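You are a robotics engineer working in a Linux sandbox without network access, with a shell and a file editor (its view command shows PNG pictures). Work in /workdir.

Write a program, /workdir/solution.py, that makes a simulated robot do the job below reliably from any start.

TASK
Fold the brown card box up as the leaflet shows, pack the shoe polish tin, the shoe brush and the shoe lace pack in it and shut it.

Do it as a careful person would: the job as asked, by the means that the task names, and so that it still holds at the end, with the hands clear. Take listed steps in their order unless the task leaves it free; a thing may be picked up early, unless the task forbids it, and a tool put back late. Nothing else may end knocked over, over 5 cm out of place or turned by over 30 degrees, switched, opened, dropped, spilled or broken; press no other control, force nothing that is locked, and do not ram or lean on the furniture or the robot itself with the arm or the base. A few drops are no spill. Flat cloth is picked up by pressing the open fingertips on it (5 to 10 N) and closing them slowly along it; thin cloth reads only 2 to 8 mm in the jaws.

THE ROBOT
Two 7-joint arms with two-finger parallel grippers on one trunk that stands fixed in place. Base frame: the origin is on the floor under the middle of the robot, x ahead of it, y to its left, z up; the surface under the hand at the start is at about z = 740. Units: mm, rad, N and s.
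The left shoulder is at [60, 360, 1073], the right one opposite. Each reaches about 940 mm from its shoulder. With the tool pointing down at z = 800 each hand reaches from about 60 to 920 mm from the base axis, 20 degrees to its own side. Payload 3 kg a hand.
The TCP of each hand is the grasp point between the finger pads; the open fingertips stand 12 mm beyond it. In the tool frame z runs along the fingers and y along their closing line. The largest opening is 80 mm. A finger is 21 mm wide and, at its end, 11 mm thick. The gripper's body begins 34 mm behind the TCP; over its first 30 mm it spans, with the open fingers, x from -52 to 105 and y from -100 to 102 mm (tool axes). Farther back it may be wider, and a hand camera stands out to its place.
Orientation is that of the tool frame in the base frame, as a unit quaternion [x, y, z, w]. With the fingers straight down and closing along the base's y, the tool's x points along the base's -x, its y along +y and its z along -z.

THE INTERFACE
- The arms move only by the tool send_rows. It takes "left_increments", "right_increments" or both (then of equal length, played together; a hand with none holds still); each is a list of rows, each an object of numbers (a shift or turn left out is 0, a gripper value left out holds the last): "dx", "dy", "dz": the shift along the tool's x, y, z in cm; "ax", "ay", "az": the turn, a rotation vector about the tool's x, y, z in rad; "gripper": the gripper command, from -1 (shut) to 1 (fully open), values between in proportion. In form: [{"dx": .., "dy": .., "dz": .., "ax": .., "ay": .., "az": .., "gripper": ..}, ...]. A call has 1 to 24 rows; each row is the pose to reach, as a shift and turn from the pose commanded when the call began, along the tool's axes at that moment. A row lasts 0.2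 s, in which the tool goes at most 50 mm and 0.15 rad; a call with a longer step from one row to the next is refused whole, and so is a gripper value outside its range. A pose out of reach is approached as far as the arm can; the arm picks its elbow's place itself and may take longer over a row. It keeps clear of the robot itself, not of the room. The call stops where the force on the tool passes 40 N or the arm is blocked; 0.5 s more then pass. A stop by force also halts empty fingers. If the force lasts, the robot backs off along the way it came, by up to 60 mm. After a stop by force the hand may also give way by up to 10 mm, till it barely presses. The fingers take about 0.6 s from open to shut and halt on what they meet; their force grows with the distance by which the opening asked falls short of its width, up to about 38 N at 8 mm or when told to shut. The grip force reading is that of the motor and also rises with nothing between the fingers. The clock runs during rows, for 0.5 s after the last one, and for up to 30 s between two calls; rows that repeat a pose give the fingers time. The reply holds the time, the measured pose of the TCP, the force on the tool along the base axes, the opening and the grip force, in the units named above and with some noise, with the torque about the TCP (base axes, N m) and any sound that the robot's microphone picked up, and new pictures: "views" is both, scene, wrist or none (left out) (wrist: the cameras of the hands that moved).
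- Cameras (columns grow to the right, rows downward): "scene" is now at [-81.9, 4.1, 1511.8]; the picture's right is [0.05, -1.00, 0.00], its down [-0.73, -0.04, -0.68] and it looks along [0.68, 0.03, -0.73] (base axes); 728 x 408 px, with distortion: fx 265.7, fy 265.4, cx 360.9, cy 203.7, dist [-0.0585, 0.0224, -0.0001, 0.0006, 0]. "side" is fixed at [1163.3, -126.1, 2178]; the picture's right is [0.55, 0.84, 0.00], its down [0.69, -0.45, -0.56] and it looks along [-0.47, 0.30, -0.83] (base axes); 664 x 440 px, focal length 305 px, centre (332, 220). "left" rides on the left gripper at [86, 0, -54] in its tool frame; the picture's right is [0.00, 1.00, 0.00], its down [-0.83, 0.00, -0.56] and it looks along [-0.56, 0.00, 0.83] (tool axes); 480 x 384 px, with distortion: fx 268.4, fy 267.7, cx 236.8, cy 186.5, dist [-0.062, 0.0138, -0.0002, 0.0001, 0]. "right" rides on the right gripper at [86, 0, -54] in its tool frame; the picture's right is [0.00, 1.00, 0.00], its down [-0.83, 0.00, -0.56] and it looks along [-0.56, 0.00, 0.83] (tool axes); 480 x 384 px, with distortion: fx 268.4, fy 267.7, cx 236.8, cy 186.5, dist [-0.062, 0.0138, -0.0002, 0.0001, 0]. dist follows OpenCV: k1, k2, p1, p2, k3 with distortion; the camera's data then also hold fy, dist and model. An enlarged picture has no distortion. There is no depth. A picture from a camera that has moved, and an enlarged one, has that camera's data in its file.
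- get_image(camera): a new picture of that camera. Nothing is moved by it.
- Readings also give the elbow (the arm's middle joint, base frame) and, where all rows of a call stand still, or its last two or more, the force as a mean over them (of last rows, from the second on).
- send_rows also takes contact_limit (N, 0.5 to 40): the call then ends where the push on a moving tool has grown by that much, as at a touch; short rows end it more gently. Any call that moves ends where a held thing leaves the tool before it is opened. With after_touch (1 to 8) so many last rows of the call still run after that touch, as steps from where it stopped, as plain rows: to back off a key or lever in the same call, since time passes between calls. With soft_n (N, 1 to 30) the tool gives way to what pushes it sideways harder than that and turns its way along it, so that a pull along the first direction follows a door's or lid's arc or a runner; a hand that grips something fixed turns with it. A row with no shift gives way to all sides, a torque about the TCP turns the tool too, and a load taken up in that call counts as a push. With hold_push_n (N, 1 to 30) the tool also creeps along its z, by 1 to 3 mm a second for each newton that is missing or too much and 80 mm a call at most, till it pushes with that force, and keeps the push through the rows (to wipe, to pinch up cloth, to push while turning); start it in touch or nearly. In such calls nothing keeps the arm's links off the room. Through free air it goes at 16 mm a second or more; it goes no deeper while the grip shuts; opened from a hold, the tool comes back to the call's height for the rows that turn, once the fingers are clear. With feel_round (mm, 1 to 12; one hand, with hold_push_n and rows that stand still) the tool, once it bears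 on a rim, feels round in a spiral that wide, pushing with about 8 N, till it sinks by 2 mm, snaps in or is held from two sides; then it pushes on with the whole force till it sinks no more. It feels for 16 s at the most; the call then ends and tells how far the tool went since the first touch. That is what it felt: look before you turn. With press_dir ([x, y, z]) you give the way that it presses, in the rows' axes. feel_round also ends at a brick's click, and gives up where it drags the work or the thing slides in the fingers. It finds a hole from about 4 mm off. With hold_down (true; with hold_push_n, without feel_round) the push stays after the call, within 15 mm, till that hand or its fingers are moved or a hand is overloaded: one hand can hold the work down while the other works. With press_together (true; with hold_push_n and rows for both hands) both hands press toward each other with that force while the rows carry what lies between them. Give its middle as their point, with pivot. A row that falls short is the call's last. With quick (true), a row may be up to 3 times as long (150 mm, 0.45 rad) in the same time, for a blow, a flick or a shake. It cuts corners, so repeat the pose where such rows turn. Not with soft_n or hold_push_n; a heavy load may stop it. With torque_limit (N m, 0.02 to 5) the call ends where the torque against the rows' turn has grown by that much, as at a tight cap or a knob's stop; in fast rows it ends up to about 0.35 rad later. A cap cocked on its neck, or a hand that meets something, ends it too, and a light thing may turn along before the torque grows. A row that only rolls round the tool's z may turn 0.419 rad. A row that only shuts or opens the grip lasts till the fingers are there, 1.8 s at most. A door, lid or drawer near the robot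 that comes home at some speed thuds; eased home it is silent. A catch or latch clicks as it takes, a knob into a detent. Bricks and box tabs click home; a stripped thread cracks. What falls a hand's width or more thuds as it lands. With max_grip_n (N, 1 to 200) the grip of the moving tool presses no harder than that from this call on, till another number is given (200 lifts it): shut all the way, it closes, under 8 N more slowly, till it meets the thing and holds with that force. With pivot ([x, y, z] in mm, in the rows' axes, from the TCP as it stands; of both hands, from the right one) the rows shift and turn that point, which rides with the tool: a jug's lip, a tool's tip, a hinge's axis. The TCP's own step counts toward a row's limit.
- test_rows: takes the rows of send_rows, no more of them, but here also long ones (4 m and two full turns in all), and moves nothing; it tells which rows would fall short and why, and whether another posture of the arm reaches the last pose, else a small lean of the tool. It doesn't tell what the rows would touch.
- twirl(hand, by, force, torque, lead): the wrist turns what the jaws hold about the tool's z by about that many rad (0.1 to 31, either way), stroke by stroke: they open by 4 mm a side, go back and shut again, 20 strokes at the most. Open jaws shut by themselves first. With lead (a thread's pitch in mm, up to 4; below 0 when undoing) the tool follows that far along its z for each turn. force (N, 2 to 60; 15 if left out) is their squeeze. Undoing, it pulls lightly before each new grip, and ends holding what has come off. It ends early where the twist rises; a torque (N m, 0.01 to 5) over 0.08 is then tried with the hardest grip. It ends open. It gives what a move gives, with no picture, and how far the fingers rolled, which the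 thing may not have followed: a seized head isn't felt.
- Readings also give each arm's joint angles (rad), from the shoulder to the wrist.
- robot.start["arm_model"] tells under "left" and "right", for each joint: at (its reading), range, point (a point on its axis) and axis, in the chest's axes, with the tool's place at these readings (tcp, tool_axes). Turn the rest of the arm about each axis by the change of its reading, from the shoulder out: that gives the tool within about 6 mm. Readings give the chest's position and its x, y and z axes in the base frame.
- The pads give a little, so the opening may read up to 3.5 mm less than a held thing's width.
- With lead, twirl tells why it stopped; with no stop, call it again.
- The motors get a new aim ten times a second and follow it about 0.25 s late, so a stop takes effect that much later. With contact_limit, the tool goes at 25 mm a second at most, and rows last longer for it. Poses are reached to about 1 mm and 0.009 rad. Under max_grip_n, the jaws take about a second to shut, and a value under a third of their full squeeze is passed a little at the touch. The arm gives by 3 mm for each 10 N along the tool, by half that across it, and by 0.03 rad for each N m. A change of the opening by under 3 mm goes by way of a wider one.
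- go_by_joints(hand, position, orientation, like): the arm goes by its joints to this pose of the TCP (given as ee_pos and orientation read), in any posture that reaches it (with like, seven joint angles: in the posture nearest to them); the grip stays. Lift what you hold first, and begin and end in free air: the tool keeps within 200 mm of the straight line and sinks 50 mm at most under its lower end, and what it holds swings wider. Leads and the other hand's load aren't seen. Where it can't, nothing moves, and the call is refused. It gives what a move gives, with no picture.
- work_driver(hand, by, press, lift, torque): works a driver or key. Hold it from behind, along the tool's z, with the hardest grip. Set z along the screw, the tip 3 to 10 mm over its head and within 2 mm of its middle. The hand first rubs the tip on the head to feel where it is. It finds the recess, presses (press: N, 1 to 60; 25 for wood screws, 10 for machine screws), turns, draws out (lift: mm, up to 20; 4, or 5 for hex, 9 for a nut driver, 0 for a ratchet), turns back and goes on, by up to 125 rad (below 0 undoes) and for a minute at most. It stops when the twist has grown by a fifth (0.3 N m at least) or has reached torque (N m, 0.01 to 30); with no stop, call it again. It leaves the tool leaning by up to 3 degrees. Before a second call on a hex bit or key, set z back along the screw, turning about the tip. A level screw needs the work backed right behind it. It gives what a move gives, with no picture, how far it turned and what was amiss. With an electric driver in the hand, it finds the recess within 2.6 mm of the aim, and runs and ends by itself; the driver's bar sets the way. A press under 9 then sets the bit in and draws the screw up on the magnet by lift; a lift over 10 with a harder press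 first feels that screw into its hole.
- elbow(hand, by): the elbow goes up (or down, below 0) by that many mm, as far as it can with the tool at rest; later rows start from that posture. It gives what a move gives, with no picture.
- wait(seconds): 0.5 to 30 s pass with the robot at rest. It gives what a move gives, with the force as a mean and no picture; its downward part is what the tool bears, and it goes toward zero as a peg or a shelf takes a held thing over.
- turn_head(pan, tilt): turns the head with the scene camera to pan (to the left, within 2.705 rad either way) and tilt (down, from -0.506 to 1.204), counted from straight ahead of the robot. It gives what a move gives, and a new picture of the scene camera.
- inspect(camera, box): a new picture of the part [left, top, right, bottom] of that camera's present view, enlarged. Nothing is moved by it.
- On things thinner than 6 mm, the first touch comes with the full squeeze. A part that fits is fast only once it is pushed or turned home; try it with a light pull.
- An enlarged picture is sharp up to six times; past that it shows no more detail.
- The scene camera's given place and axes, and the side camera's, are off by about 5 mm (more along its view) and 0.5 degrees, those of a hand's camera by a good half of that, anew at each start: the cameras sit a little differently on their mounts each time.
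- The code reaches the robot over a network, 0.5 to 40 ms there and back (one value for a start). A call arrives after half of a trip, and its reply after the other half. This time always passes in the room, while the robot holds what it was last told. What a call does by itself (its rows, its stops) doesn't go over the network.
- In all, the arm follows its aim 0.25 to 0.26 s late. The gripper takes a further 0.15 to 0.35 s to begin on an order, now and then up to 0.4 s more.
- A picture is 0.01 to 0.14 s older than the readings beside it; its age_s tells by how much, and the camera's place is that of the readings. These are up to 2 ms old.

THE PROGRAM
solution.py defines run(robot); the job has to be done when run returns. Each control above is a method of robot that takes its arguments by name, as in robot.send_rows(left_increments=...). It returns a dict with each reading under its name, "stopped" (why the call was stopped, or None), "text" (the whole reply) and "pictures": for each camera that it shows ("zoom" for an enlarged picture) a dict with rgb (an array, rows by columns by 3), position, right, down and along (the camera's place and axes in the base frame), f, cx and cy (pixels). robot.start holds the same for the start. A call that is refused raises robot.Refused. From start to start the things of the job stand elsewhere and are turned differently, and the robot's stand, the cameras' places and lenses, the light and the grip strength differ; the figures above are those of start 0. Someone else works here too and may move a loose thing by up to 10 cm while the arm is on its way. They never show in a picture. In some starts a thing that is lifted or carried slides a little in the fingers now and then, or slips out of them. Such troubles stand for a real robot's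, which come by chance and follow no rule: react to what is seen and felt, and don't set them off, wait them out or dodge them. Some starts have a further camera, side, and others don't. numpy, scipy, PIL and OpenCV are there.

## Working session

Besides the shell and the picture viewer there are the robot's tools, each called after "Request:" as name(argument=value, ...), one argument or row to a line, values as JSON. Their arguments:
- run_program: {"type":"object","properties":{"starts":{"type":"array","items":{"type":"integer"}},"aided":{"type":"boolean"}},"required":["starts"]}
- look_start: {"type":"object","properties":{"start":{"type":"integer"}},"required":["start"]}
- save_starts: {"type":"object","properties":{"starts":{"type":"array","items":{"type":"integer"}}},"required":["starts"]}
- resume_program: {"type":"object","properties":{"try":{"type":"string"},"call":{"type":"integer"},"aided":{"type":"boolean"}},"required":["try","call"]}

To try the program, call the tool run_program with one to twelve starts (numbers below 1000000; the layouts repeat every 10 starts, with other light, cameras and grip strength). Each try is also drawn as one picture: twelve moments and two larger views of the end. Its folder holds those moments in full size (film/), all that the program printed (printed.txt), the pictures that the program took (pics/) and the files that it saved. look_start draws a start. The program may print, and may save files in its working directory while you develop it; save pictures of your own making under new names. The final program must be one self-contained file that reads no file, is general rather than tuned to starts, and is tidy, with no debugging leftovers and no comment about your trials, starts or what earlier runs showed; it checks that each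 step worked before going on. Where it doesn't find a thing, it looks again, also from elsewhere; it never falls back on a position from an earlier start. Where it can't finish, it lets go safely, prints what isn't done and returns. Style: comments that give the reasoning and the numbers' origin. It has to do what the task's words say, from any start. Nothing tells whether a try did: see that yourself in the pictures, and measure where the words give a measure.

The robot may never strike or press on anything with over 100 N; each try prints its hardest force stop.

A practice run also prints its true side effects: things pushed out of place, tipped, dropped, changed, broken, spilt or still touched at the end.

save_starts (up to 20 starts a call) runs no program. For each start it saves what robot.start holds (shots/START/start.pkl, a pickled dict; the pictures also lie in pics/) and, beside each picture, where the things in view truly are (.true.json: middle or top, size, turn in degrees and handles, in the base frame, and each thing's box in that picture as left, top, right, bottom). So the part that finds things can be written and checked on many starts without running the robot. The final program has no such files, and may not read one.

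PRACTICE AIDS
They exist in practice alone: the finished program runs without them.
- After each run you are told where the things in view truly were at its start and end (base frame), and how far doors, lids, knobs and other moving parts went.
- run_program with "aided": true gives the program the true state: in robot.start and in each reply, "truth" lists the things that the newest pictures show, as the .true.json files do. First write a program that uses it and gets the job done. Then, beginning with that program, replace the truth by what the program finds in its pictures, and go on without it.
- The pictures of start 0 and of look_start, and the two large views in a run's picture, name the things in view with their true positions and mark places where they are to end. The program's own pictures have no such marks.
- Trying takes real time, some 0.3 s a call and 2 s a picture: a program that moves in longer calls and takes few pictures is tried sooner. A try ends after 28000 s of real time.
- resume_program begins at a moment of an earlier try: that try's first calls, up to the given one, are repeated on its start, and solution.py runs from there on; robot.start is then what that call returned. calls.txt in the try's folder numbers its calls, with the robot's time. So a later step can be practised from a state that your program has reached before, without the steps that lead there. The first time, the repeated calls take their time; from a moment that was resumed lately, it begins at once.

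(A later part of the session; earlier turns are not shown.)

```bash
cd /workdir && python3 -c "
import cv2,numpy as np,glob
f=sorted(glob.glob('runs/072_start114/s0*.png'))[:2]+sorted(glob.glob('runs/072_start115/s0*.png'))[:2]; print(f)
g=sorted(glob.glob('runs/072_start110/pics/*_right.png')); print(g[-5:])
cv2.imwrite('/tmp/a.png',np.vstack([np.hstack([cv2.resize(cv2.imread(x),(420,260)) for x in f]),np.hstack([cv2.resize(cv2.imread(x),(420,336)) for x in g[-4:]])]))
"
```

```text
['runs/072_start114/s01_sprung.png', 'runs/072_start114/s02_reopened.png', 'runs/072_start115/s01_sprung.png', 'runs/072_start115/s02_reopened.png']
['runs/072_start110/pics/290_right.png', 'runs/072_start110/pics/305_right.png', 'runs/072_start110/pics/323_right.png', 'runs/072_start110/pics/325_right.png', 'runs/072_start110/pics/335_right.png']
```

View /tmp/a.png

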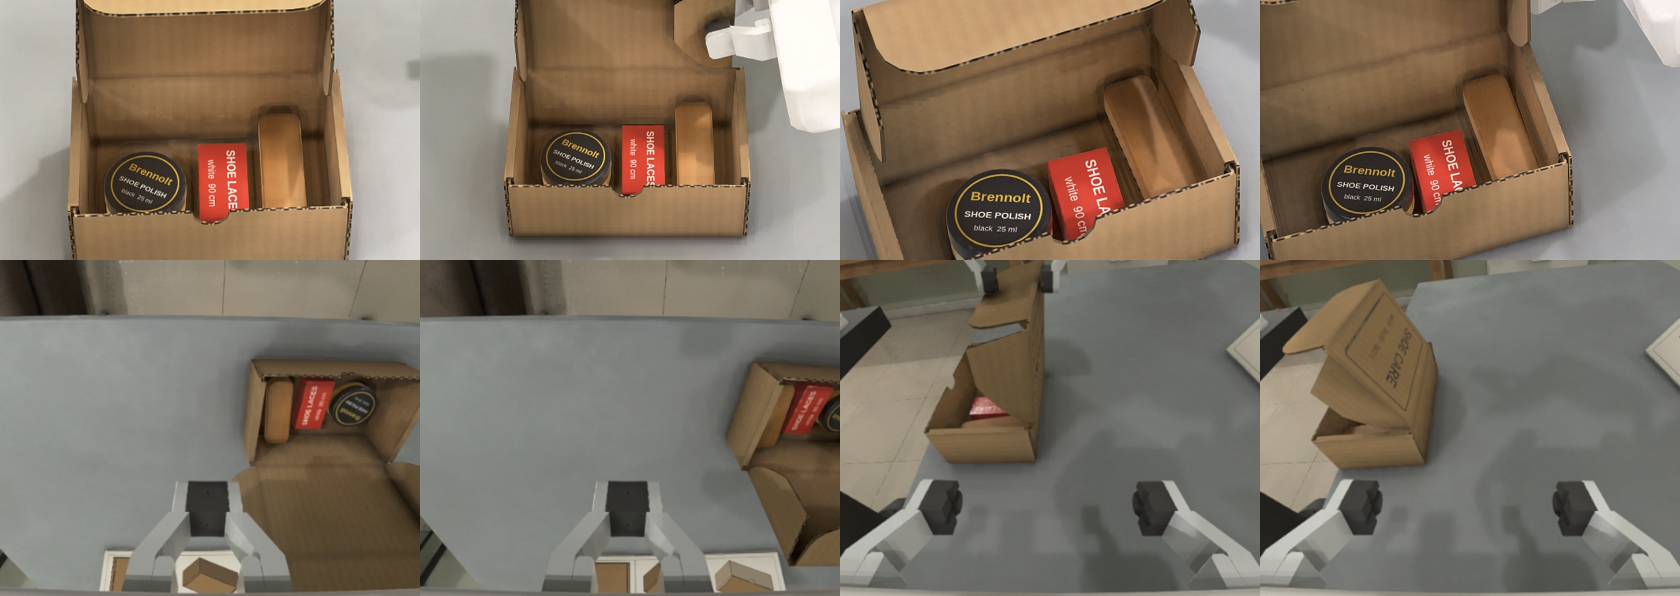

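```bash
cd /workdir; ls; ls dev dev/v2; cat dev/mk.sh; cat dev/v2/r_lid.py
```

```text
__pycache__
dev
pics
runs
shots
solution.py
start0
dev:
base.py
chk.py
e1.py
ev.py
fake.py
fake_hooks.py
final_066.py
kin.py
lg.py
lid.py
m_steps_040.py
m_steps_043.py
m_steps_046.py
m_steps_052.py
mk.sh
mont.py
ov.py
sol_051.py
v1
v1_old
v2
v2_063
v2_066
vis.py
vt.py
z_run_force.py
z_run_full.py
z_run_lid.py

dev/v2:
a_motion.py
b_blank.py
c_vision.py
k_look.py
m_walls.py
p_pack.py
r_lid.py
y_dev.py
z_run.py
#!/bin/sh
# dev build (with logging); "sh dev/mk.sh final" leaves the logging out
cd /workdir
if [ "$1" = final ]; then cat dev/v2/[a-x]_*.py > solution.py; else cat dev/v2/[a-z]_*.py > solution.py; fi
python3 -m py_compile solution.py


# ------------------------------------------------------------------------------------------------------------- lid

OPEN = 84  # the lid and the back wall stand at this angle once the side walls are in
HINGE = np.array([54.0, 53.2])  # (u, h) of the lid's crease then: the back wall's 52.5 mm at that angle


def on_lid(box, hand, along, pad, v, yaw, lean, gap):
    """A pose in the open lid's axes: along it from its crease, with the front pad this far before it."""
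    s = SIDE[hand]
    upright = box.pose(HINGE[0] - pad + gap / 2, v * s, HINGE[1] + along, yaw * s, (0, -lean * s), gap)
    return box.turned(hand, upright, (HINGE[0], 0, HINGE[1]), [0, 90 - OPEN, 0])


def at_wing(box, hand, along, pad, out, gap=80):
    """From the side, astride the wing, with the fingertips this far out from its crease."""
    return on_lid(box, hand, along, pad, 73 + out, 90, 76, gap)


def at_tuck(box, hand, pad, out, gap):
    """From above, astride the tuck flap, with the fingertips this far above its crease."""
    return on_lid(box, hand, 95 + out, pad, 0, -90, 0, gap)


def way_to_wing(box, hand):
    s = SIDE[hand]
    return [station(box, hand), box.pose(-45, 230 * s, 120, 90 * s, (0, -30 * s), 80), at_wing(box, hand, 60, -22, 92)]


def way_to_tuck(box, hand):
    s = SIDE[hand]
    return [station(box, hand), box.pose(-45, 210 * s, 170, gap=50), box.pose(0, 160 * s, 215, -90 * s, gap=50),
            at_tuck(box, hand, 25, 65, 50)]


def fold_wing(arms, box, hand, along, gap):
    """While the other hand holds the tuck flap, the front finger pushes the wing round its crease, and the jaws then
    shut to this gap on wing and lid: at 150 to 165 degrees, for a wing that rests square and finds its own way in."""
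    at, holder = partial(at_wing, box, hand), OTHER[hand]
    arms.move(**{holder: way_to_tuck(box, holder), hand: way_to_wing(box, hand)})
    arms.move(20, **{holder: at_tuck(box, holder, 25, 15, 50)})
    arms.grip(holder, 0)
    arms.move(20, **{hand: at(60, -20, 29)})
    arms.move(8, **{hand: [at(60, 2, 28), at(60, 16, 20), at(60, 24, 6), at(along, 24, -9), at(along, 20, -19)]})
    arms.move(5, **{hand: [at(along, 20, -19, 28)] + [at(along, gap - 1, -19, gap)] * 4})


def leave_wing(arms, box, hand, along):
    at = partial(at_wing, box, hand)
    arms.move(5, **{hand: [at(along, 50, -19)] * 3})
    arms.move(25, **{hand: [at(60, 50, 20), at(60, 30, 92)]})


def turn_left_wing_in(arms, box):
    fold_wing(arms, box, 'left', 60, 8.5)
    leave_wing(arms, box, 'left', 60)
    arms.grip('right', 50)
    arms.move(right=way_to_tuck(box, 'right')[::-1], left=way_to_wing(box, 'left')[::-1])
    # Seen from outside, the folded wing is card before card. From inside it stands out against the table.
    arms.visit(left=box.pose(-45, 25, 170, gap=80))


def fold_left_wing(arms, box):
    return achieve(arms, clear_sides(arms, box), turn_left_wing_in, {'left wing': 90}, 76, ['back'])


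# The tuck flap clears the front wall only if it is bent by over 100 degrees, and it holds the lid shut only by its
# spring against that wall. So it is not overbent to stay, but kept at about 118 degrees between the jaws, which stand
# this far apart with one pad on the flap and the other on the lid, until its edge is behind the wall.
WEDGE = 37.0
# The rear pad's way as the lid comes down: the lid's angle, u of its crease (the back wall comes upright first),
# the pad's distance along the lid and behind it, the hand's forward lean and its opening. The hand turns less than
# the lid, which keeps its front finger 6 mm over the wall. With the flap's edge 10 mm behind the wall the jaws open,
# so that it springs against the wall and comes down clear of the things; the rear finger takes the lid home.
CARRY = np.array([(84, 54, 89, 6, -6, WEDGE), (105, 49.3, 70, 2.8, -9, WEDGE), (115, 47, 61, 1, -6, WEDGE),
                  (122, 47, 56.5, 1, 0, WEDGE), (146, 47, 56, 1, 22, WEDGE), (157, 47, 56, 1, 20, WEDGE),
                  (160, 47, 57, 1, 8, 55), (170, 47, 58, 1, 3, 55), (180, 47, 58, 1, -10, 55)])


def break_tuck(arms, box):
    """The left hand breaks the flap's crease by turning its pinch, and lets go."""
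    at = partial(at_tuck, box, 'left')
    u, h = HINGE + 95 * ray(OPEN)

    def bent(pose, angle):
        return box.turned('left', pose, (u, 0, h), [0, -angle, 0])
    arms.move(10, left=[bent(at(0, 15, 0), angle) for angle in (20, 40, 65, 65, 65, 65, 38)])
    arms.grip('left', 20)
    arms.move(left=bent(at(10, 55, 20), 35))


def wedge_tuck(arms, box):
    """The left hand's front finger takes the flap round, and the jaws close in. Then the right hand can let go."""
    at = partial(at_tuck, box, 'left')
    arms.move(left=at(14, 58, 60))
    arms.move(6, left=[at(16, 36, 60), at(20, 22, 60), at(28, 8, 60), at(31, -6, 60)])
    arms.move(3, left=at(31, -6, WEDGE))
    leave_wing(arms, box, 'right', 40)


def carrying(box, angle):
    hinge, along, behind, lean, gap = (np.interp(angle, CARRY[:, 0], column) for column in CARRY.T[1:])
    u, h = [hinge, HINGE[1]] + along * ray(angle) + behind * ray(angle - 90) - gap / 2 * ray(lean)
    return box.pose(u, 0, h, -90, (lean, 0), gap)


def carry_lid(arms, box, step, angles, **options):
    """The flap may slide in the jaws on the way, so a stop for that is no reason to give up."""
    way = [carrying(box, angle) for angle in angles]
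    if not (arms.attempt(step, left=way, **options)
            or arms.lost_hold() and arms.attempt(step, left=way[-1], **options)):
        raise Stopped('the lid meets something on its way down')


def side_look(arms, box, angles, hinges=(), hand='right'):
    """From the side, the one place from where the lid's angle shows well and the other hand hides nothing."""
    return locate(arms.visit(**{hand: at_wing(box, hand, 60, 30, 92)}), box.bent(angles), hinges)


def recentred(arms, box, angles):
    """Nothing holds the box now, and the jaws may have slid it along u. Gives the box shifted by as much, at the
    left hand's place; its yaw stays, since the hand must not twist on the lid."""
    found, share = side_look(arms, box, angles)
    slid = box.local(found.point(HINGE[0], found.local(arms.aim['left'].tip)[1]))[0] - HINGE[0]
    return Box(box.point(slid if share > LIKELY else 0, 0), box.yaw, box.angles)


def check_flaps(arms, box):
    """The tuck flap shows from the side, and a wing that is still out from the front, where it stands against the
    table. The left hand allows no view from inside, so a folded wing may read as little as 55 degrees."""
    flaps, way = {'right wing': 89, 'tuck': 100}, way_to_wing(box, 'right')
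    front = arms.visit(right=way[::-1] + [box.pose(-45, -200, 160)])
    arms.move(right=way)
    box = recentred(arms, box, flaps)
    found, share = locate(front + arms.views(), box.bent(flaps), list(flaps))
    if share > LIKELY and min(map(found.angle, flaps)) < 40:
        raise Failure('the right wing or the tuck flap does not stay folded')
    return box


def lower_lid(arms, box):
    """Takes the lid down, presses it home with 5 N and holds it while its crease sets; then leaves it slowly."""
    carry_lid(arms, box, 6, (95, 105, 115))
    box = recentred(arms, box, {'right wing': 89, 'tuck': 116, 'back': 91, 'lid': 25})
    carry_lid(arms, box, 6, (122, 135, 146))
    # The flap's edge passes the wall's top at about 152 degrees. If it lands on the wall, it is not forced.
    carry_lid(arms, box, 4, [157], contact_limit=5)
    carry_lid(arms, box, 4, [160] * 4)
    arms.attempt(4, contact_limit=12, left=[carrying(box, 170), carrying(box, 180)])
    for _ in range(6):
        arms.move(1, left=[arms.raised('left', -2)] * 6)
        if arms.force('left')[2] > 5:
            break
    arms.wait(4)
    arms.move(4, left=arms.raised('left', 40))
    arms.move(left=arms.raised('left', 60))


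def look_at_lid(arms, box):
    """Looks from the right, and in doubt from the left, for a lid that is shut or has sprung half open."""
    arms.move(left=box.pose(-20, 215, 150, -45))
    for hand in ('right', 'left'):
        if hand == 'left':
            arms.move(left=way_to_wing(box, 'left'))
        views, fits = arms.visit(**{hand: at_wing(box, hand, 60, 30, 92)}), []
        for back, lid, tuck in ((90, 90, 88), (88, 45, 72)):
            fits.append(locate(views, box.bent({'right wing': 89, 'back': back, 'lid': lid, 'tuck': tuck}), ['lid']))
            if fits[-1][1] > SURE:
                break
        found, share = max(fits, key=lambda fit: fit[1])
        if share > LIKELY:
            return found
    raise Failure('the lid is not seen to be shut')


def reopen(arms, box):
    """Stands a half open lid up again, and leaves the right hand holding it. Both hands fold a wing on to the lid
    and pinch it, at the same time so that the box stays, and so far along that the fingers clear the side walls."""
    sprung = min(box.angle('back') + box.angle('lid'), 135)  # turned farther, the grippers would reach the table

    def both(angle, *places):
        return {hand: [box.turned(hand, at_wing(box, hand, 68, *place), (HINGE[0], 0, HINGE[1]), [0, OPEN - angle, 0])
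                       for place in places] for hand in SIDE}
    arms.move(left=way_to_wing(box, 'left'), right=way_to_wing(box, 'right')[-1])
    arms.move(20, **both(sprung, (-20, 92), (-20, 29)))
    arms.move(8, **both(sprung, (2, 28), (16, 20), (24, 6), (24, -9), (20, -19)))
    arms.move(5, **both(sprung, (20, -19, 28), *[(12, -19, 13)] * 4))
    for angle in np.linspace(sprung, OPEN, 4)[1:]:
        arms.move(6, **both(angle, (12, -19, 13)))
    at = partial(at_wing, box, 'right')
    arms.move(5, right=[at(68, 18, -19, 28)] * 2 + [at(40, 18, -19, 28)] + [at(40, 12, -19, 13)] * 4)
    leave_wing(arms, box, 'left', 68)
    arms.move(left=way_to_tuck(box, 'left'))
    return box.bent({'back': OPEN, 'lid': 0})


def shut_lid(arms, box):
    """The right hand keeps its wing pinched, which holds the lid, while the left one folds the tuck flap."""
    fold_wing(arms, box, 'right', 40, 13)
    break_tuck(arms, box)
    for goes_left in (2, 1, 0):
        try:
            wedge_tuck(arms, box)
            box = check_flaps(arms, box)
            lower_lid(arms, box)
        except Failure:
            arms.move(15, **{hand: way_out(arms, hand) for hand in SIDE})
        box = look_at_lid(arms, box)
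        if box.angle('lid') > 80:  # a shut lid is bent by about 90 degrees
            return box
        if not goes_left or box.angle('lid') > 55:  # under a lower lid there is no room for a finger
            raise Failure('the lid does not shut')
        box = reopen(arms, box)


# --------------------------------------------------------------------------------------------------------- the job

def start_folding(arms, _):
    return fold_front(arms, *survey(arms))


STEPS = [('fold up the front wall', start_folding), ('fold up the back wall', fold_back),
         ('turn the four ears in', fold_ears), ('raise and roll in the side walls', fold_sides),
         *[('pack the ' + name, partial(pack, name=name)) for name in THINGS],
         ('fold in the left wing', fold_left_wing),
         ('fold in the right wing and the tuck flap, and shut the lid', shut_lid)]


def let_go(arms):
    """Sets down what a hand still carries, and takes the hands off the card, one after the other."""
    for hand in SIDE:
        try:
            if arms.aim[hand].gap == 0 and arms.gap(hand) > 12:
                arms.attempt(5, contact_limit=5, **{hand: arms.raised(hand, TABLE + 8 - arms.aim[hand].tip[2])})
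            arms.attempt(15, max_grip_n=200, **{hand: way_out(arms, hand)})
        except arms.robot.Refused as refusal:
            print('The %s hand cannot withdraw: %s' % (hand, refusal))


def run(robot):
    arms, box = Arms(robot), None
    for number, (_, step) in enumerate(STEPS):
        try:
            box = step(arms, box)
        except (Failure, robot.Refused) as trouble:
            let_go(arms)
            print('Stopped: %s. Not done: %s.' % (trouble, '; '.join(task for task, _ in STEPS[number:])))
            return
    print('The box is folded, packed and shut.')
```

```bash
cd /workdir; cat dev/v2/a_motion.py; cat dev/z_run_full.py; cat dev/z_run_force.py; cat dev/v2/y_dev.py
```

```text
"""Folds a roll-end card box from its flat blank, packs three things in it and shuts it.

The order is the leaflet's: front and back wall up, four ears in, each side wall up and rolled in till its tab
clicks, then (after packing) wings and tuck flap in and lid shut. Three facts shape the way:
- Card springs back. A crease keeps about 0.6 of the angle that it was bent to (0.5 if only for a moment), so a
  panel that is to stand by itself is bent to 140 degrees or more and held there for some seconds.
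- The light card slides under less than 1 N, so one hand holds it while the other folds.
- No finger gets under flat card on a table, so the blank is first slid till its front wall overhangs the edge.
After each step a model of the box is fitted to new pictures of the hands' cameras. That gives its place for the
next step, and the angles of its creases, which tell whether the step worked.

Units are mm, degrees, N and s. A place on the box is (u, v, h): from the middle of its base toward the lid, to the
left, and up from the table. A finger is 21 wide and 11 thick at its end, 25 thick at 34 from the end, and the
gripper's body, 208 long, begins at 46 from the end: the ways of the hands are laid out to keep these off the card.
"""
from collections import namedtuple
from functools import partial

import cv2
import numpy as np
from scipy.spatial.transform import Rotation

SIDE = {'left': 1, 'right': -1}  # the sign of v on that hand's side
OTHER = {'left': 'right', 'right': 'left'}
TABLE = 740.0  # the table's height (the robot's data)
TIP = 12.0  # the fingertips stand this far beyond the TCP (the robot's data)
DOWN = np.diag([-1.0, 1.0, -1.0])  # the tool's axes with the fingers down and closing along y


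class Failure(Exception):
    """The job cannot go on."""


class Stopped(Failure):
    """A move ended early."""


# ---------------------------------------------------------------------------------------------------------- moving

# tip: the point between the fingertips. yaw: the turn from DOWN about the vertical. lean: how far the fingers then
# point toward x and toward y. gap: the opening to ask for.
Pose = namedtuple('Pose', 'tip yaw lean gap')


def sind(angle):
    return np.sin(np.radians(angle))


def cosd(angle):
    return np.cos(np.radians(angle))


def ray(angle):
    return np.array([cosd(angle), sind(angle)])


def turn(degrees):
    """The matrix of this rotation vector."""
    return Rotation.from_rotvec(np.radians(degrees)).as_matrix()


def axes(pose):
    return turn([pose.lean[1], -pose.lean[0], 0]) @ turn([0, 0, pose.yaw]) @ DOWN


def pose_from(hand, tip, frame, gap):
    """The pose with these tool axes. Its yaw is counted round the middle of that wrist's range, so that a blend
    of two poses never goes the way round that the wrist lacks."""
    z = frame[:, 2]
    slant = np.hypot(z[0], z[1])
    lean = np.degrees(np.arctan2(slant, -z[2])) * z[:2] / max(slant, 1e-9)
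    flat = turn([lean[1], -lean[0], 0]).T @ frame @ DOWN
    yaw, middle = np.degrees(np.arctan2(flat[1, 0], flat[0, 0])), -50.0 * SIDE[hand]
    return Pose(np.asarray(tip, float), (yaw - middle + 180) % 360 - 180 + middle, lean, gap)


def shifted(pose, by):
    return pose._replace(tip=pose.tip + by)


def blend(start, end, share):
    return Pose(*(a + (b - a) * share for a, b in zip(start, end)))


def row_count(start, end, step):
    """How many rows a leg takes: step mm each, and 0.135 rad, a tenth under the most that a row may turn."""
    spin = max(Rotation.from_matrix(axes(start).T @ axes(end)).magnitude(),
               np.radians(np.hypot(end.yaw - start.yaw, np.linalg.norm(end.lean - start.lean))))
    return int(max(1, np.ceil(np.linalg.norm(end.tip - start.tip) / step), np.ceil(spin / 0.135)))


def ways_in(given):
    """Takes each hand's pose or list of poses out of the arguments; the shorter list waits at its end."""
    ways = {hand: given.pop(hand) for hand in SIDE if hand in given}
    ways = {hand: [way] if isinstance(way, Pose) else list(way) for hand, way in ways.items()}
    legs = max(map(len, ways.values()))
    return {hand: way + way[-1:] * (legs - len(way)) for hand, way in ways.items()}


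class Arms:
    """Moves the hands through poses in the base frame, and keeps the commanded poses that rows are counted from."""

    def __init__(self, robot):
        self.robot, self.reply, self.clicks = robot, robot.start, 0
        self.aim = {hand: self.measured(hand, self.gap(hand)) for hand in SIDE}
        self.mounts = {hand: np.zeros(6) for hand in SIDE}

    def measured(self, hand, gap):
        frame = Rotation.from_quat(self.reply[hand + '_orientation']).as_matrix()
        return pose_from(hand, np.array(self.reply[hand + '_ee_pos']) + TIP * frame[:, 2], frame, gap)

    def gap(self, hand):
        return float(self.reply[hand + '_finger_gap'])

    def force(self, hand):
        return np.array(self.reply.get(hand + '_mean force', self.reply[hand + '_contact_force']), float)

    def lost_hold(self):
        return 'left the tool' in (self.reply['stopped'] or '')

    def raised(self, hand, by):
        return shifted(self.aim[hand], [0, 0, by])

    def rows(self, hand, poses):
        frame = axes(self.aim[hand])
        origin = self.aim[hand].tip - TIP * frame[:, 2]
        rows = []
        for pose in poses:
            goal = axes(pose)
            shift = frame.T @ (pose.tip - TIP * goal[:, 2] - origin) / 10
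            spin = Rotation.from_matrix(frame.T @ goal).as_rotvec()
            numbers = [*shift, *spin, np.clip(pose.gap / 40 - 1, -1, 1)]
            rows.append(dict(zip(('dx', 'dy', 'dz', 'ax', 'ay', 'az', 'gripper'), map(float, numbers))))
        return rows

    def attempt(self, step=40.0, views=None, **given):
        """Goes through the poses given as left and right, leg by leg together, step mm a row. A pose that is
        repeated is a pause of one row. The other arguments go to send_rows. Tells whether it got to the end."""
        ways = ways_in(given)
        paths, at = {hand: [] for hand in ways}, self.aim
        for poses in zip(*ways.values()):
            goal = dict(zip(ways, poses))
            count = max(row_count(at[hand], goal[hand], step) for hand in ways)
            for hand in ways:
                paths[hand] += [blend(at[hand], goal[hand], (k + 1) / count) for k in range(count)]
            at = goal
        total = max(map(len, paths.values()))
        for first in range(0, total, 24):
            part = {hand: path[first:first + 24] for hand, path in paths.items()}
            rows = {hand + '_increments': self.rows(hand, poses) for hand, poses in part.items()}
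            if views and first + 24 >= total:
                given['views'] = views
            self.reply = self.robot.send_rows(**rows, **given)
            self.clicks += 'click' in (self.reply.get('heard') or '')
            if self.reply['stopped'] or 'out of reach' in self.reply['text']:
                # A stop makes the measured pose the commanded one, for the resting hand too.
                for hand in SIDE if self.reply['stopped'] else part:
                    self.aim[hand] = self.measured(hand, self.aim[hand].gap)
                return False
            self.aim.update({hand: poses[-1] for hand, poses in part.items()})
        return True

    def move(self, step=40.0, **given):
        if not self.attempt(step, **given):
            raise Stopped(self.reply['stopped'] or 'a pose is out of reach')

    def grip(self, hand, gap, **options):
        self.aim[hand] = self.aim[hand]._replace(gap=gap)
        self.move(**{hand: self.aim[hand]}, **options)
        return self.gap(hand)

    def wait(self, seconds):
        self.reply = self.robot.wait(seconds=seconds)

    def views(self):
        """The hands' pictures in the newest reply."""
        poses = {hand: self.measured(hand, self.gap(hand)) for hand in SIDE}
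        return [View(picture, hand, self.mounts[hand], poses)
                for hand, picture in self.reply['pictures'].items() if hand in SIDE]

    def visit(self, step=40.0, **given):
        """Moves, rests for two rows since a picture is older than its readings, and gives the moved hands' views."""
        self.move(step, views='wrist', **{hand: way + way[-1:] * 2 for hand, way in ways_in(given).items()})
        return self.views()

run0=run
Arms0=Arms
def Arms(robot):
    a=Arms0(robot); watch(a); return a
def run(robot):
    run0(Spy(robot,0))

run0=run
Arms0=Arms
def Arms(robot):
    a=Arms0(robot); watch(a); return a
def run(robot):
    MODE=(1,0,1,2)[int(round(robot.start['left_ee_pos'][0]*10+robot.start['right_ee_pos'][1]*10))%4]; print('mode',MODE)
    G=globals(); lower0=lower_lid; count=[0]
    def lower_(arms,box):
        count[0]+=1
        if count[0]>1 or not MODE: return lower0(arms,box)
        carry_lid(arms, box, 6, (95, 105, 115))
        if MODE==1:
            carry_lid(arms, box, 6, (122,135))
            for ang in (136,150,165):
                u,h=np.array([47,53.2])+57*ray(ang)+ray(ang-90)-40*ray(0)
                arms.move(5,left=box.pose(u,0,h,-90,(0,0),80))
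            arms.wait(4)
        raise Stopped('forced')
    reopen0=reopen
    def reopen_(arms,box):
        snap(arms,'sprung',w=70); out=reopen0(arms,box); snap(arms,'reopened',w=80); return out
    G.update(lower_lid=lower_,reopen=reopen_)
    run0(Spy(robot,0))


import pickle, time
np.set_printoptions(precision=1, suppress=True, linewidth=200)
SHORT={'left':'L','right':'R','front':'f','back':'b','wall':'W','outer':'o','inner':'i','ear':'E','top':'t','lid':'Lid','wing':'w','tuck':'tuck','flap':''}
def tdict(r):
    return {''.join(SHORT[w] for w in t['name'].split()[3:]):t for t in r.get('truth',[]) if 'now' in t}
def truth(r,only=None):
    out=['%s=%.0f'%(k,t['now']) for k,t in sorted(tdict(r).items()) if (k in only if only else abs(t['now'])>0.5)]
    for t in r.get('truth',[]):
        if t['name']=='brown card box': out.insert(0,'box%s y%.0f t%s'%([int(x) for x in t['centre']],t['yaw']+90,t['tilt']))
    return ' '.join(out)
def proj(c,P):
    d=np.asarray(P,float)-c['position']; z=d@c['along']
    return np.array([c['f']*(d@c['right'])/z+c['cx'],c['f']*(d@c['down'])/z+c['cy']])
import sys, builtins
DEV=open('dev.txt','w',buffering=1) if __name__!='solution' else sys.stdout
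def note(*a): builtins.print(*a,file=DEV)
def caller():
    f=sys._getframe(2); out=[]
    while f:
        n=f.f_code.co_name
        if n not in('attempt','move','grip','wait','visit','g','<lambda>','tours','look_','run','run0','locate_','spot_') and f.f_code.co_filename.endswith('solution.py'): out.append('%s:%d'%(n,f.f_lineno-f.f_code.co_firstlineno))
        f=f.f_back
    return out
class Spy:
    """wraps the robot: counts calls, logs replies"""
    def __init__(s,r,n0=0): s._r=r; s.start=r.start; s.Refused=r.Refused; s.n=n0; s.cams={}; s.k=0; s.only=None; s.f=open('log.pkl','wb'); s.last={}
    def __getattr__(s,name):
        f=getattr(s._r,name)
        def g(**kw):
            r=f(**kw); s.n+=1; c=caller()
            pickle.dump((s.n,name,c,kw,{k:v for k,v in r.items() if k!='pictures'}),s.f); s.f.flush()
            if any(h in r.get('pictures',{}) for h in SIDE): pickle.dump(r,open('rep_%03d.pkl'%s.n,'wb'))
            if name in('send_rows','wait'):
                notes=[l[:200] for l in r['text'].split('\n') if l.strip() and (l.split(':')[0] not in r or 'heard' in l or 'reach' in l or 'ound' in l) and 'joints allow' not in l and 'icture' not in l]
                if notes or r['stopped']: note('   NOTE',s.n,c[:2],r['stopped'],notes)
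            return r
        return g
CAM9={}
def snap(a,tag,P=(595,10,790),cam='scene',w=125):
    s=a.robot
    if cam not in s.cams: s.cams[cam]=(s.start.get('pictures',{}).get(cam) or s.get_image(camera=cam)['pictures'][cam])
    c=s.cams[cam]
    if cam=='side': w=w*0.8
    u=proj(c,P); h=w*c['rgb'].shape[0]/c['rgb'].shape[1]
    r=s.inspect(camera=cam,box=[int(u[0]-w/2),int(u[1]-h/2),int(u[0]+w/2),int(u[1]+h/2)])
    s.k+=1
    cv2.imwrite('s%02d_%s.png'%(s.k,tag),r['pictures']['zoom']['rgb'][:,:,::-1])
    note('[%d] %s'%(s.n,tag),truth(r,s.only))
    return r
def wsnap(a,tag,hand):
    s=a.robot; r=s.get_image(camera=hand); s.k+=1
    cv2.imwrite('s%02d_%s.png'%(s.k,tag),r['pictures'][hand]['rgb'][:,:,::-1])
    note('[%d] %s'%(s.n,tag),truth(r,s.only))
    return r
def show(a,h,tag='',box=None):
    p=a.measured(h,0).tip
    if box is not None: p=box.frame.T@(p-box.origin)
    note('[%d] %s'%(a.robot.n,tag),h[0].upper(),p,'F',a.force(h),'gap',a.gap(h))
def true_box(r):
    T=tdict(r); b=[t for t in r['truth'] if t['name']=='brown card box'][0]
    yaw=b['yaw']+90
    if 'LoW' in T and 'RoW' in T:
        d=np.array(T['LoW']['pivot'])-T['RoW']['pivot']; yaw=0.5*yaw+0.5*np.degrees(np.arctan2(-d[0],d[1]))
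    return Box([b['centre'][0],b['centre'][1],740.0],yaw,{k:t['now'] for k,t in T.items()})
def tlook(a,tag='look'):
    for cam in ('scene','side'):
        r=snap(a,tag,cam=cam)
        if any(t['name']=='brown card box' for t in r['truth']): return true_box(r)
def peek(a,box,u,v,h,tag='peek',w=24,cam='scene'):
    return snap(a,tag,P=box.point(u,v,h),w=w,cam=cam)
def things(a):
    out={}
    for cam in ('scene','side'):
        for t in a.robot.get_image(camera=cam)['truth']:
            if t['name'].startswith('shoe'): out[t['name'].split()[1]]=(t['centre'][:2],t['yaw'])
        if len(out)==3: break
    return out
def where(a,box):
    r=snap(a,'where')
    b=[t for t in r['truth'] if t['name']=='brown card box']
    if b: box=true_box(r)
    note('   ',' '.join('%s %s y%.0f'%(t['name'].split()[1],box.frame.T@(np.array(t['centre'])-box.origin),t['yaw']-box.yaw) for t in r['truth'] if t['name'].startswith('shoe')))

def versus(a,box,tag='',share=0):
    """prints the vision result beside the truth"""
    r=a.reply; name=lambda k:''.join(SHORT[w] for w in k.split())+('W' if k in('front','back') or k.endswith(('outer','inner')) else '')
    T=tdict(r); out='[%d] t%.0f %s box %s y%.1f q%.2f'%(a.robot.n,r['time_s'],tag,box.origin[:2],box.yaw,share)
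    if any(t['name']=='brown card box' for t in r.get('truth',[])):
        b=true_box(r); out+=' err %s %.1f'%(box.origin[:2]-b.origin[:2],box.yaw-b.yaw)
    alias={'Ltop':'LWt','Lt':'LWt','Rt':'RWt','Lw':'LLidw','Rw':'RLidw'}
    for k in list(PANELS)[1:]:
        n=alias.get(name(k),name(k)); t=T.get(n,{}).get('now'); e=box.angles.get(k,0)
        if k!='base' and (abs(e)>3 or abs(t or 0)>3): out+=' %s=%.0f(%s)'%(n,e,'?' if t is None else '%.0f'%t)
    note(out)

def watch(a):
    """wraps the vision calls so that they are logged beside the truth"""
    G=globals(); locate0,spot0=locate,spot
    def locate_(views,box,*k,**kw):
        t=time.process_time(); out=locate0(views,box,*k,**kw); versus(a,out[0],'%s %.1fs'%(caller()[:2],time.process_time()-t),out[1])
        pickle.dump(dict(mounts=a.mounts,box=(box.origin,box.yaw,box.angles),args=k),open('loc_%03d.pkl'%a.robot.n,'wb')); return out
    def spot_(view,box,name):
        p=spot0(view,box,name); T=[t for t in a.reply.get('truth',[]) if t['name'].startswith('shoe') and t['name'].endswith(name)]
        if 'survey' not in str(caller()): note('[%d] spot'%a.robot.n,name,p,None if p is None else box.local(p),'true',T and (T[0]['centre'],T[0]['yaw']))
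        return p
    G.update(locate=locate_,spot=spot_)

def resume(robot, shut_hands=()):
    """finds the try and call that this run resumes, and restores mounts and the last located box"""
    import glob,os
    t=robot.start['time_s']; best=None
    for f in sorted(glob.glob('/workdir/runs/*/log.pkl')):
        if int(f.split('/')[3][:3])<60: continue
        fh=open(f,'rb')
        while 1:
            try: n,name,c,kw,r=pickle.load(fh)
            except Exception: break
            if 'time_s' in r and 'left_ee_pos' in r:
                d=abs(r['time_s']-t)*0.05+sum(np.abs(np.array(r[h+'_ee_pos'])-robot.start[h+'_ee_pos']).sum() for h in SIDE)
                if best is None or d<best[0]-0.3: best=(d,os.path.dirname(f),n)
    d,run,n=best
    locs=[f for f in sorted(glob.glob(run+'/loc_*.pkl')) if int(f[-7:-4])<=n]
    L=pickle.load(open(locs[-1],'rb')); a=Arms(Spy(robot,n)); a.mounts=L['mounts']
    r=pickle.load(open(locs[-1].replace('loc_','rep_'),'rb')); a.reply=r
    box,_=locate(a.views(),Box(*L['box']).bent({'lid':0}),*([[h for h in L['args'][0] if h!='lid']] if L['args'] else []))
    pickle.dump(L,open('loc_%03d.pkl'%n,'wb')); pickle.dump(r,open('rep_%03d.pkl'%n,'wb'))
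    a.reply=robot.start
    note('resumed',run,n,'%.1f'%d); watch(a)
    if not shut_hands: a.wait(1.5)
    a.aim={h:a.measured(h,0 if h in shut_hands else a.gap(h)) for h in SIDE}
    return a,box,n
```

```bash
cd /workdir; cat dev/v2/b_blank.py dev/v2/k_look.py; cat dev/lid.py; ls runs | tail -30
```

```text
# --------------------------------------------------------------------------------------------------------- the box

CARD = 2.0  # the card's thickness


def mirrored(half):
    return half + [(u, -v) for u, v in reversed(half)]


def strip(u0, u1, v0, v1):
    return [(u0, v0), (u1, v0), (u1, v1), (u0, v1)]


def blank_panels():
    """name: (parent, a point of its crease, the crease's axis, outline), as measured in pictures of the flat blank."""
    front = [(-48.5, 79), (-100.5, 79), (-100.5, 10.5), (-93, 7.4), (-90, 0.1)]
    ear = [(51, 79), (51, 119), (55, 123), (83.5, 123), (98, 98), (99.5, 79)]
    inner = [(-46, 138), (46, 138), (43, 188.5), (8.5, 188.5), (8.5, 190), (-8.5, 190), (-8.5, 188.5), (-43, 188.5)]
    wing = [(103, 73), (107, 86), (117, 98), (129, 108), (144, 117), (176, 117), (191, 73)]
    panels = {'base': (None, None, None, strip(-49, 49, -81, 81)),
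              'front': ('base', (-48.5, 0), (0, 1), mirrored(front)),
              'back': ('base', (48.5, 0), (0, -1), strip(48.5, 101, -79, 79)),
              'lid': ('back', (101, 0), (0, -1), strip(101, 196, -73, 73)),
              'tuck': ('lid', (196, 0), (0, -1), mirrored([(196, 69), (226, 69), (236, 64), (240, 55)]))}
    for side, s in SIDE.items():
        for name, parent, crease, outline in (('front ear', 'front', 79, [(-u, v) for u, v in ear]),
                                              ('back ear', 'back', 79, ear),
                                              ('outer', 'base', 81, strip(-49.5, 49.5, 81, 133)),
                                              ('top', side + ' outer', 133, strip(-47, 47, 133, 138)),
                                              ('inner', side + ' top', 138, inner),
                                              ('wing', 'lid', 73, wing)):
            panels[side + ' ' + name] = (parent, (0, crease * s), (s, 0), [(u, v * s) for u, v in outline])
    return panels


PANELS = blank_panels()


class Box:
    """Where the box lies, and how far the crease of each panel is bent (0 if it is not named)."""

    def __init__(self, origin, yaw, angles=None):
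        self.origin, self.yaw, self.angles = np.array(origin, float), float(yaw), angles or {}
        self.frame = turn([0, 0, yaw])

    def angle(self, name):
        return self.angles.get(name, 0.0)

    def bent(self, angles):
        return Box(self.origin, self.yaw, {**self.angles, **angles})

    def point(self, u, v, h=0.0):
        return self.origin + self.frame @ [u, v, h]

    def local(self, place):
        return (place[:2] - self.origin[:2]) @ self.frame[:2, :2]

    def holds(self, place):
        """Whether this place lies between the folded walls."""
        return bool(np.all(np.abs(self.local(place)) < [47, 76]))

    def pose(self, u, v, h, yaw=0.0, lean=(0.0, 0.0), gap=0.0):
        return Pose(self.point(u, v, h), self.yaw + yaw, self.frame[:2, :2] @ np.array(lean, float), gap)

    def aside(self, pose, by):
        return shifted(pose, by * self.frame[:, 1])

    def turned(self, hand, pose, pivot, degrees):
        """The pose turned about a place on the box by a rotation vector in the box's axes."""
        spin, pivot = turn(self.frame @ degrees), self.point(*pivot)
        return pose_from(hand, pivot + spin @ (pose.tip - pivot), spin @ axes(pose), pose.gap)

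    def panels(self):
        """The turns and shifts that take each panel's middle plane from the flat blank to its place in the room."""
        placed = {'base': (self.frame, self.point(0, 0, CARD / 2))}
        for name, (parent, point, axis, _) in PANELS.items():
            if parent:
                spin, shift = placed[parent]
                fold, point = turn(self.angle(name) * np.array([*axis, 0.0])), np.array([*point, 0.0])
                placed[name] = (spin @ fold, shift + spin @ (point - fold @ point))
        return [np.array(part) for part in zip(*placed.values())]


# -------------------------------------------------------------------------------------------- looking and checking

def station(box, hand, yaw=0, lean=0, gap=0):
    """Beside the box, where the hand can turn without reaching the card. lean points it toward the box."""
    s = SIDE[hand]
    return box.pose(-45, 215 * s, 120, yaw * s, (0, -lean * s), gap)


def look(arms, box, angles=None, hinges=(), hands=SIDE, seen=()):
    """Looks at the box, which should have these angles by now, and measures its place, them and the hinges, in the
    new views and those just seen. In doubt it looks from the side too, and if it sees no box, anew from higher up."""
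    angles = angles or {}
    box = box.bent(angles)
    out = 125 if len(hands) == 2 else 175  # half a gripper's length apart, and more from a hand that holds the card
    for height in (170, 240):
        views, seen = list(seen), ()
        for u, v, h, yaw in ((-45, out, height, 0), (-20, out + 45, height - 20, -90)):
            views += arms.visit(**{hand: [station(box, hand), box.pose(u, v * SIDE[hand], h, yaw * SIDE[hand])]
                                   for hand in hands})
            found, share = locate(views, box, [*angles, *hinges])
            if share > SURE and all(abs(found.angle(hinge) - angle) < 7 for hinge, angle in angles.items()):
                break
        if share > LIKELY:
            return found
    raise Failure('the box is not to be seen, or is not shaped as it should be')


def way_out(arms, hand):
    """Opens the fingers a little, gives them time, and draws them back along themselves and then up."""
    loose = arms.aim[hand]._replace(gap=min(arms.gap(hand) + 16, 80))
    back = shifted(loose, -70 * axes(loose)[:, 2])
    return [loose] * 4 + [back, shifted(back, [0, 0, max(TABLE + 120 - back.tip[2], 0)])]


def withdraw(arms, box, hands=SIDE):
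    """Takes the hands from wherever a move was stopped to their stations."""
    ways = {}
    for hand in hands:
        way, rest = way_out(arms, hand), station(box, hand)
        ways[hand] = way + [shifted(rest, [0, 0, way[-1].tip[2] - rest.tip[2]]), rest]
    arms.move(20, max_grip_n=200, **ways)


def achieve(arms, box, act, angles, least, hinges=(), hands=SIDE, prepare=None):
    """Acts and looks till the creases in angles, which should come to rest at these, stand at more than least."""
    for _ in range(3):
        box = prepare(arms, box) if prepare else box
        try:
            act(arms, box)
        except Stopped:
            withdraw(arms, box, hands)
        box = look(arms, box, angles, hinges, hands, arms.views())
        if all(box.angle(hinge) > least for hinge in angles):
            return box
    raise Failure('the crease of the %s does not stay folded' % ' or the '.join(angles))


# ------------------------------------------------------------------------------------ the blank to the table's edge

OVERHANG = 74.0  # the edge lies this far before the base's middle: half of the front wall stands over it


def survey(arms):
    """Finds the blank and the table's edge, and fits the cameras' mounts on the way: the blank is seen with each
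    hand turned two ways, which tells a camera's error from the blank's place. Gives the blank and its goal."""
    views = arms.views()
    for nearer in (0, 35, -35):
        # The search covers the table between the arms, and every turn of the blank with its lid away from them.
        box, _ = refine(views, search(views, Box([640, 0, TABLE], 0), 160, 70), (12, 8, 5))
        stand = Box(box.origin - [nearer, 0, 0], 0)
        along = arms.visit(**{hand: stand.pose(-40, 130 * s, 190) for hand, s in SIDE.items()})
        across = arms.visit(**{hand: stand.pose(40, 110 * s, 190, -90 * s) for hand, s in SIDE.items()})
        box, share = refine(views + along + across, box, (12, 8, 5, 3, 2.5), mounts=list(arms.mounts.values()))
        edge = table_edge(across)
        if share > SURE and edge:
            break
        for mount in arms.mounts.values():
            mount[:] = 0
        views = across
    else:
        raise Failure('the blank or the edge of the table is not to be seen')
    # The hands work low on both sides of the blank, so it goes midway between the things that lie there.
    places = [spot(view, box, name) for view in along + across for name in THINGS]
    sides = [place[1] for place in places if place is not None] + [-340, 340]
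    lane = (min(y for y in sides if y > box.origin[1]) + max(y for y in sides if y < box.origin[1])) / 2
    lane = np.clip(lane, -30, 30)  # within this, both hands reach all their poses
    return box, Box([edge[0] + edge[1] * lane + OVERHANG, lane, TABLE], 0)


def drag(arms, box, goal):
    """Slides the blank to its goal under the shut fingers of both hands, pressed 3.5 mm deep (8 N) on its side
    flaps, in strokes of 80 mm at most. The card lags by about a fifth, so each stroke goes that much farther."""
    def at(blank, hand, h):
        # The fingers must press where the table still bears the card at the end of the stroke.
        short = goal.origin[0] - OVERHANG + 25 - blank.point(0, 150 * SIDE[hand])[0]
        return blank.pose(np.clip(short, 0, 32), 150 * SIDE[hand], h, -blank.yaw)

    def both(h):
        return {hand: at(box, hand, h) for hand in SIDE}
    for _ in range(10):
        found, share = locate(arms.visit(**both(150)), box)
        box = found if share > SURE else look(arms, box)
        shift, swing = goal.origin - box.origin, goal.yaw - box.yaw
        if abs(shift[0]) < 5 and abs(shift[1]) < 10 and abs(swing) < 2.5:
            return box
        part = min(1, 80 / max(np.linalg.norm(goal.point(0, 150 * s) - box.point(0, 150 * s)) for s in (1, -1)))
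        shift, swing = part * shift, part * swing
        stroke = [Box(box.origin + shift * [1.25 * t, 1.1 * min(1, 2 * t), 0], box.yaw + 1.25 * swing * t)
                  for t in np.arange(1, 9) / 8]
        arms.move(**both(25))
        if arms.attempt(8, **both(6)) and arms.attempt(3, **both(-1.5)):
            arms.attempt(5, **{hand: [at(blank, hand, -1.5) for blank in stroke] for hand in SIDE})
        arms.move(15, **{hand: arms.raised(hand, 30) for hand in SIDE})
        box = Box(box.origin + shift, box.yaw + swing)
    raise Failure('the blank does not slide to the edge of the table')
"""usage: lid.py RUN [first function] : the lid's calls"""
import sys; sys.path.insert(0,'/workdir/dev')
from lg import *
L=load(sys.argv[1]); p=0; on=False; b=None
for n,name,c,kw,r in L:
    if 'time_s' not in r: continue
    A=angles(r); b=boxof(r) or b; dt=r['time_s']-p; p=r['time_s']
    on=on or any(x.startswith(sys.argv[2] if len(sys.argv)>2 else 'carry_lid') for x in c)
    if not on or 'left_ee_pos' not in r: continue
    tip=np.array(r['left_ee_pos'])+12*Rot.from_quat(r['left_orientation']).as_matrix()[:,2]
    loc=Rot.from_euler('z',b[1],degrees=True).inv().apply(tip-b[0])
    print(n,'%.1f'%dt,c[0],'L%.0f,%.0f,%.0f'%tuple(loc),'F%.0f,%.0f,%.0f'%tuple(r['left_contact_force']),'g%.0f'%r['left_finger_gap'],'box%.0f,%.0f y%.0f t%.0f'%(*b[0][:2],b[1],b[2]),' '.join('%s=%.0f'%(k,A[k]) for k in ('bW','Lid','tuck','LLidw','RLidw') if k in A),(r['stopped'] or '')[:50])
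063_start24
064_start25
064_start26
064_start27
064_start28
065_start25
066_start100
066_start101
066_start102
066_start103
066_start104
066_start105
066_start106
066_start107
066_start108
066_start109
067_start102
067_start107
067_start112
067_start117
068_start107
069_start102
070_start112
071_start0
072_start110
072_start111
072_start113
072_start114
072_start115
072_start116
```

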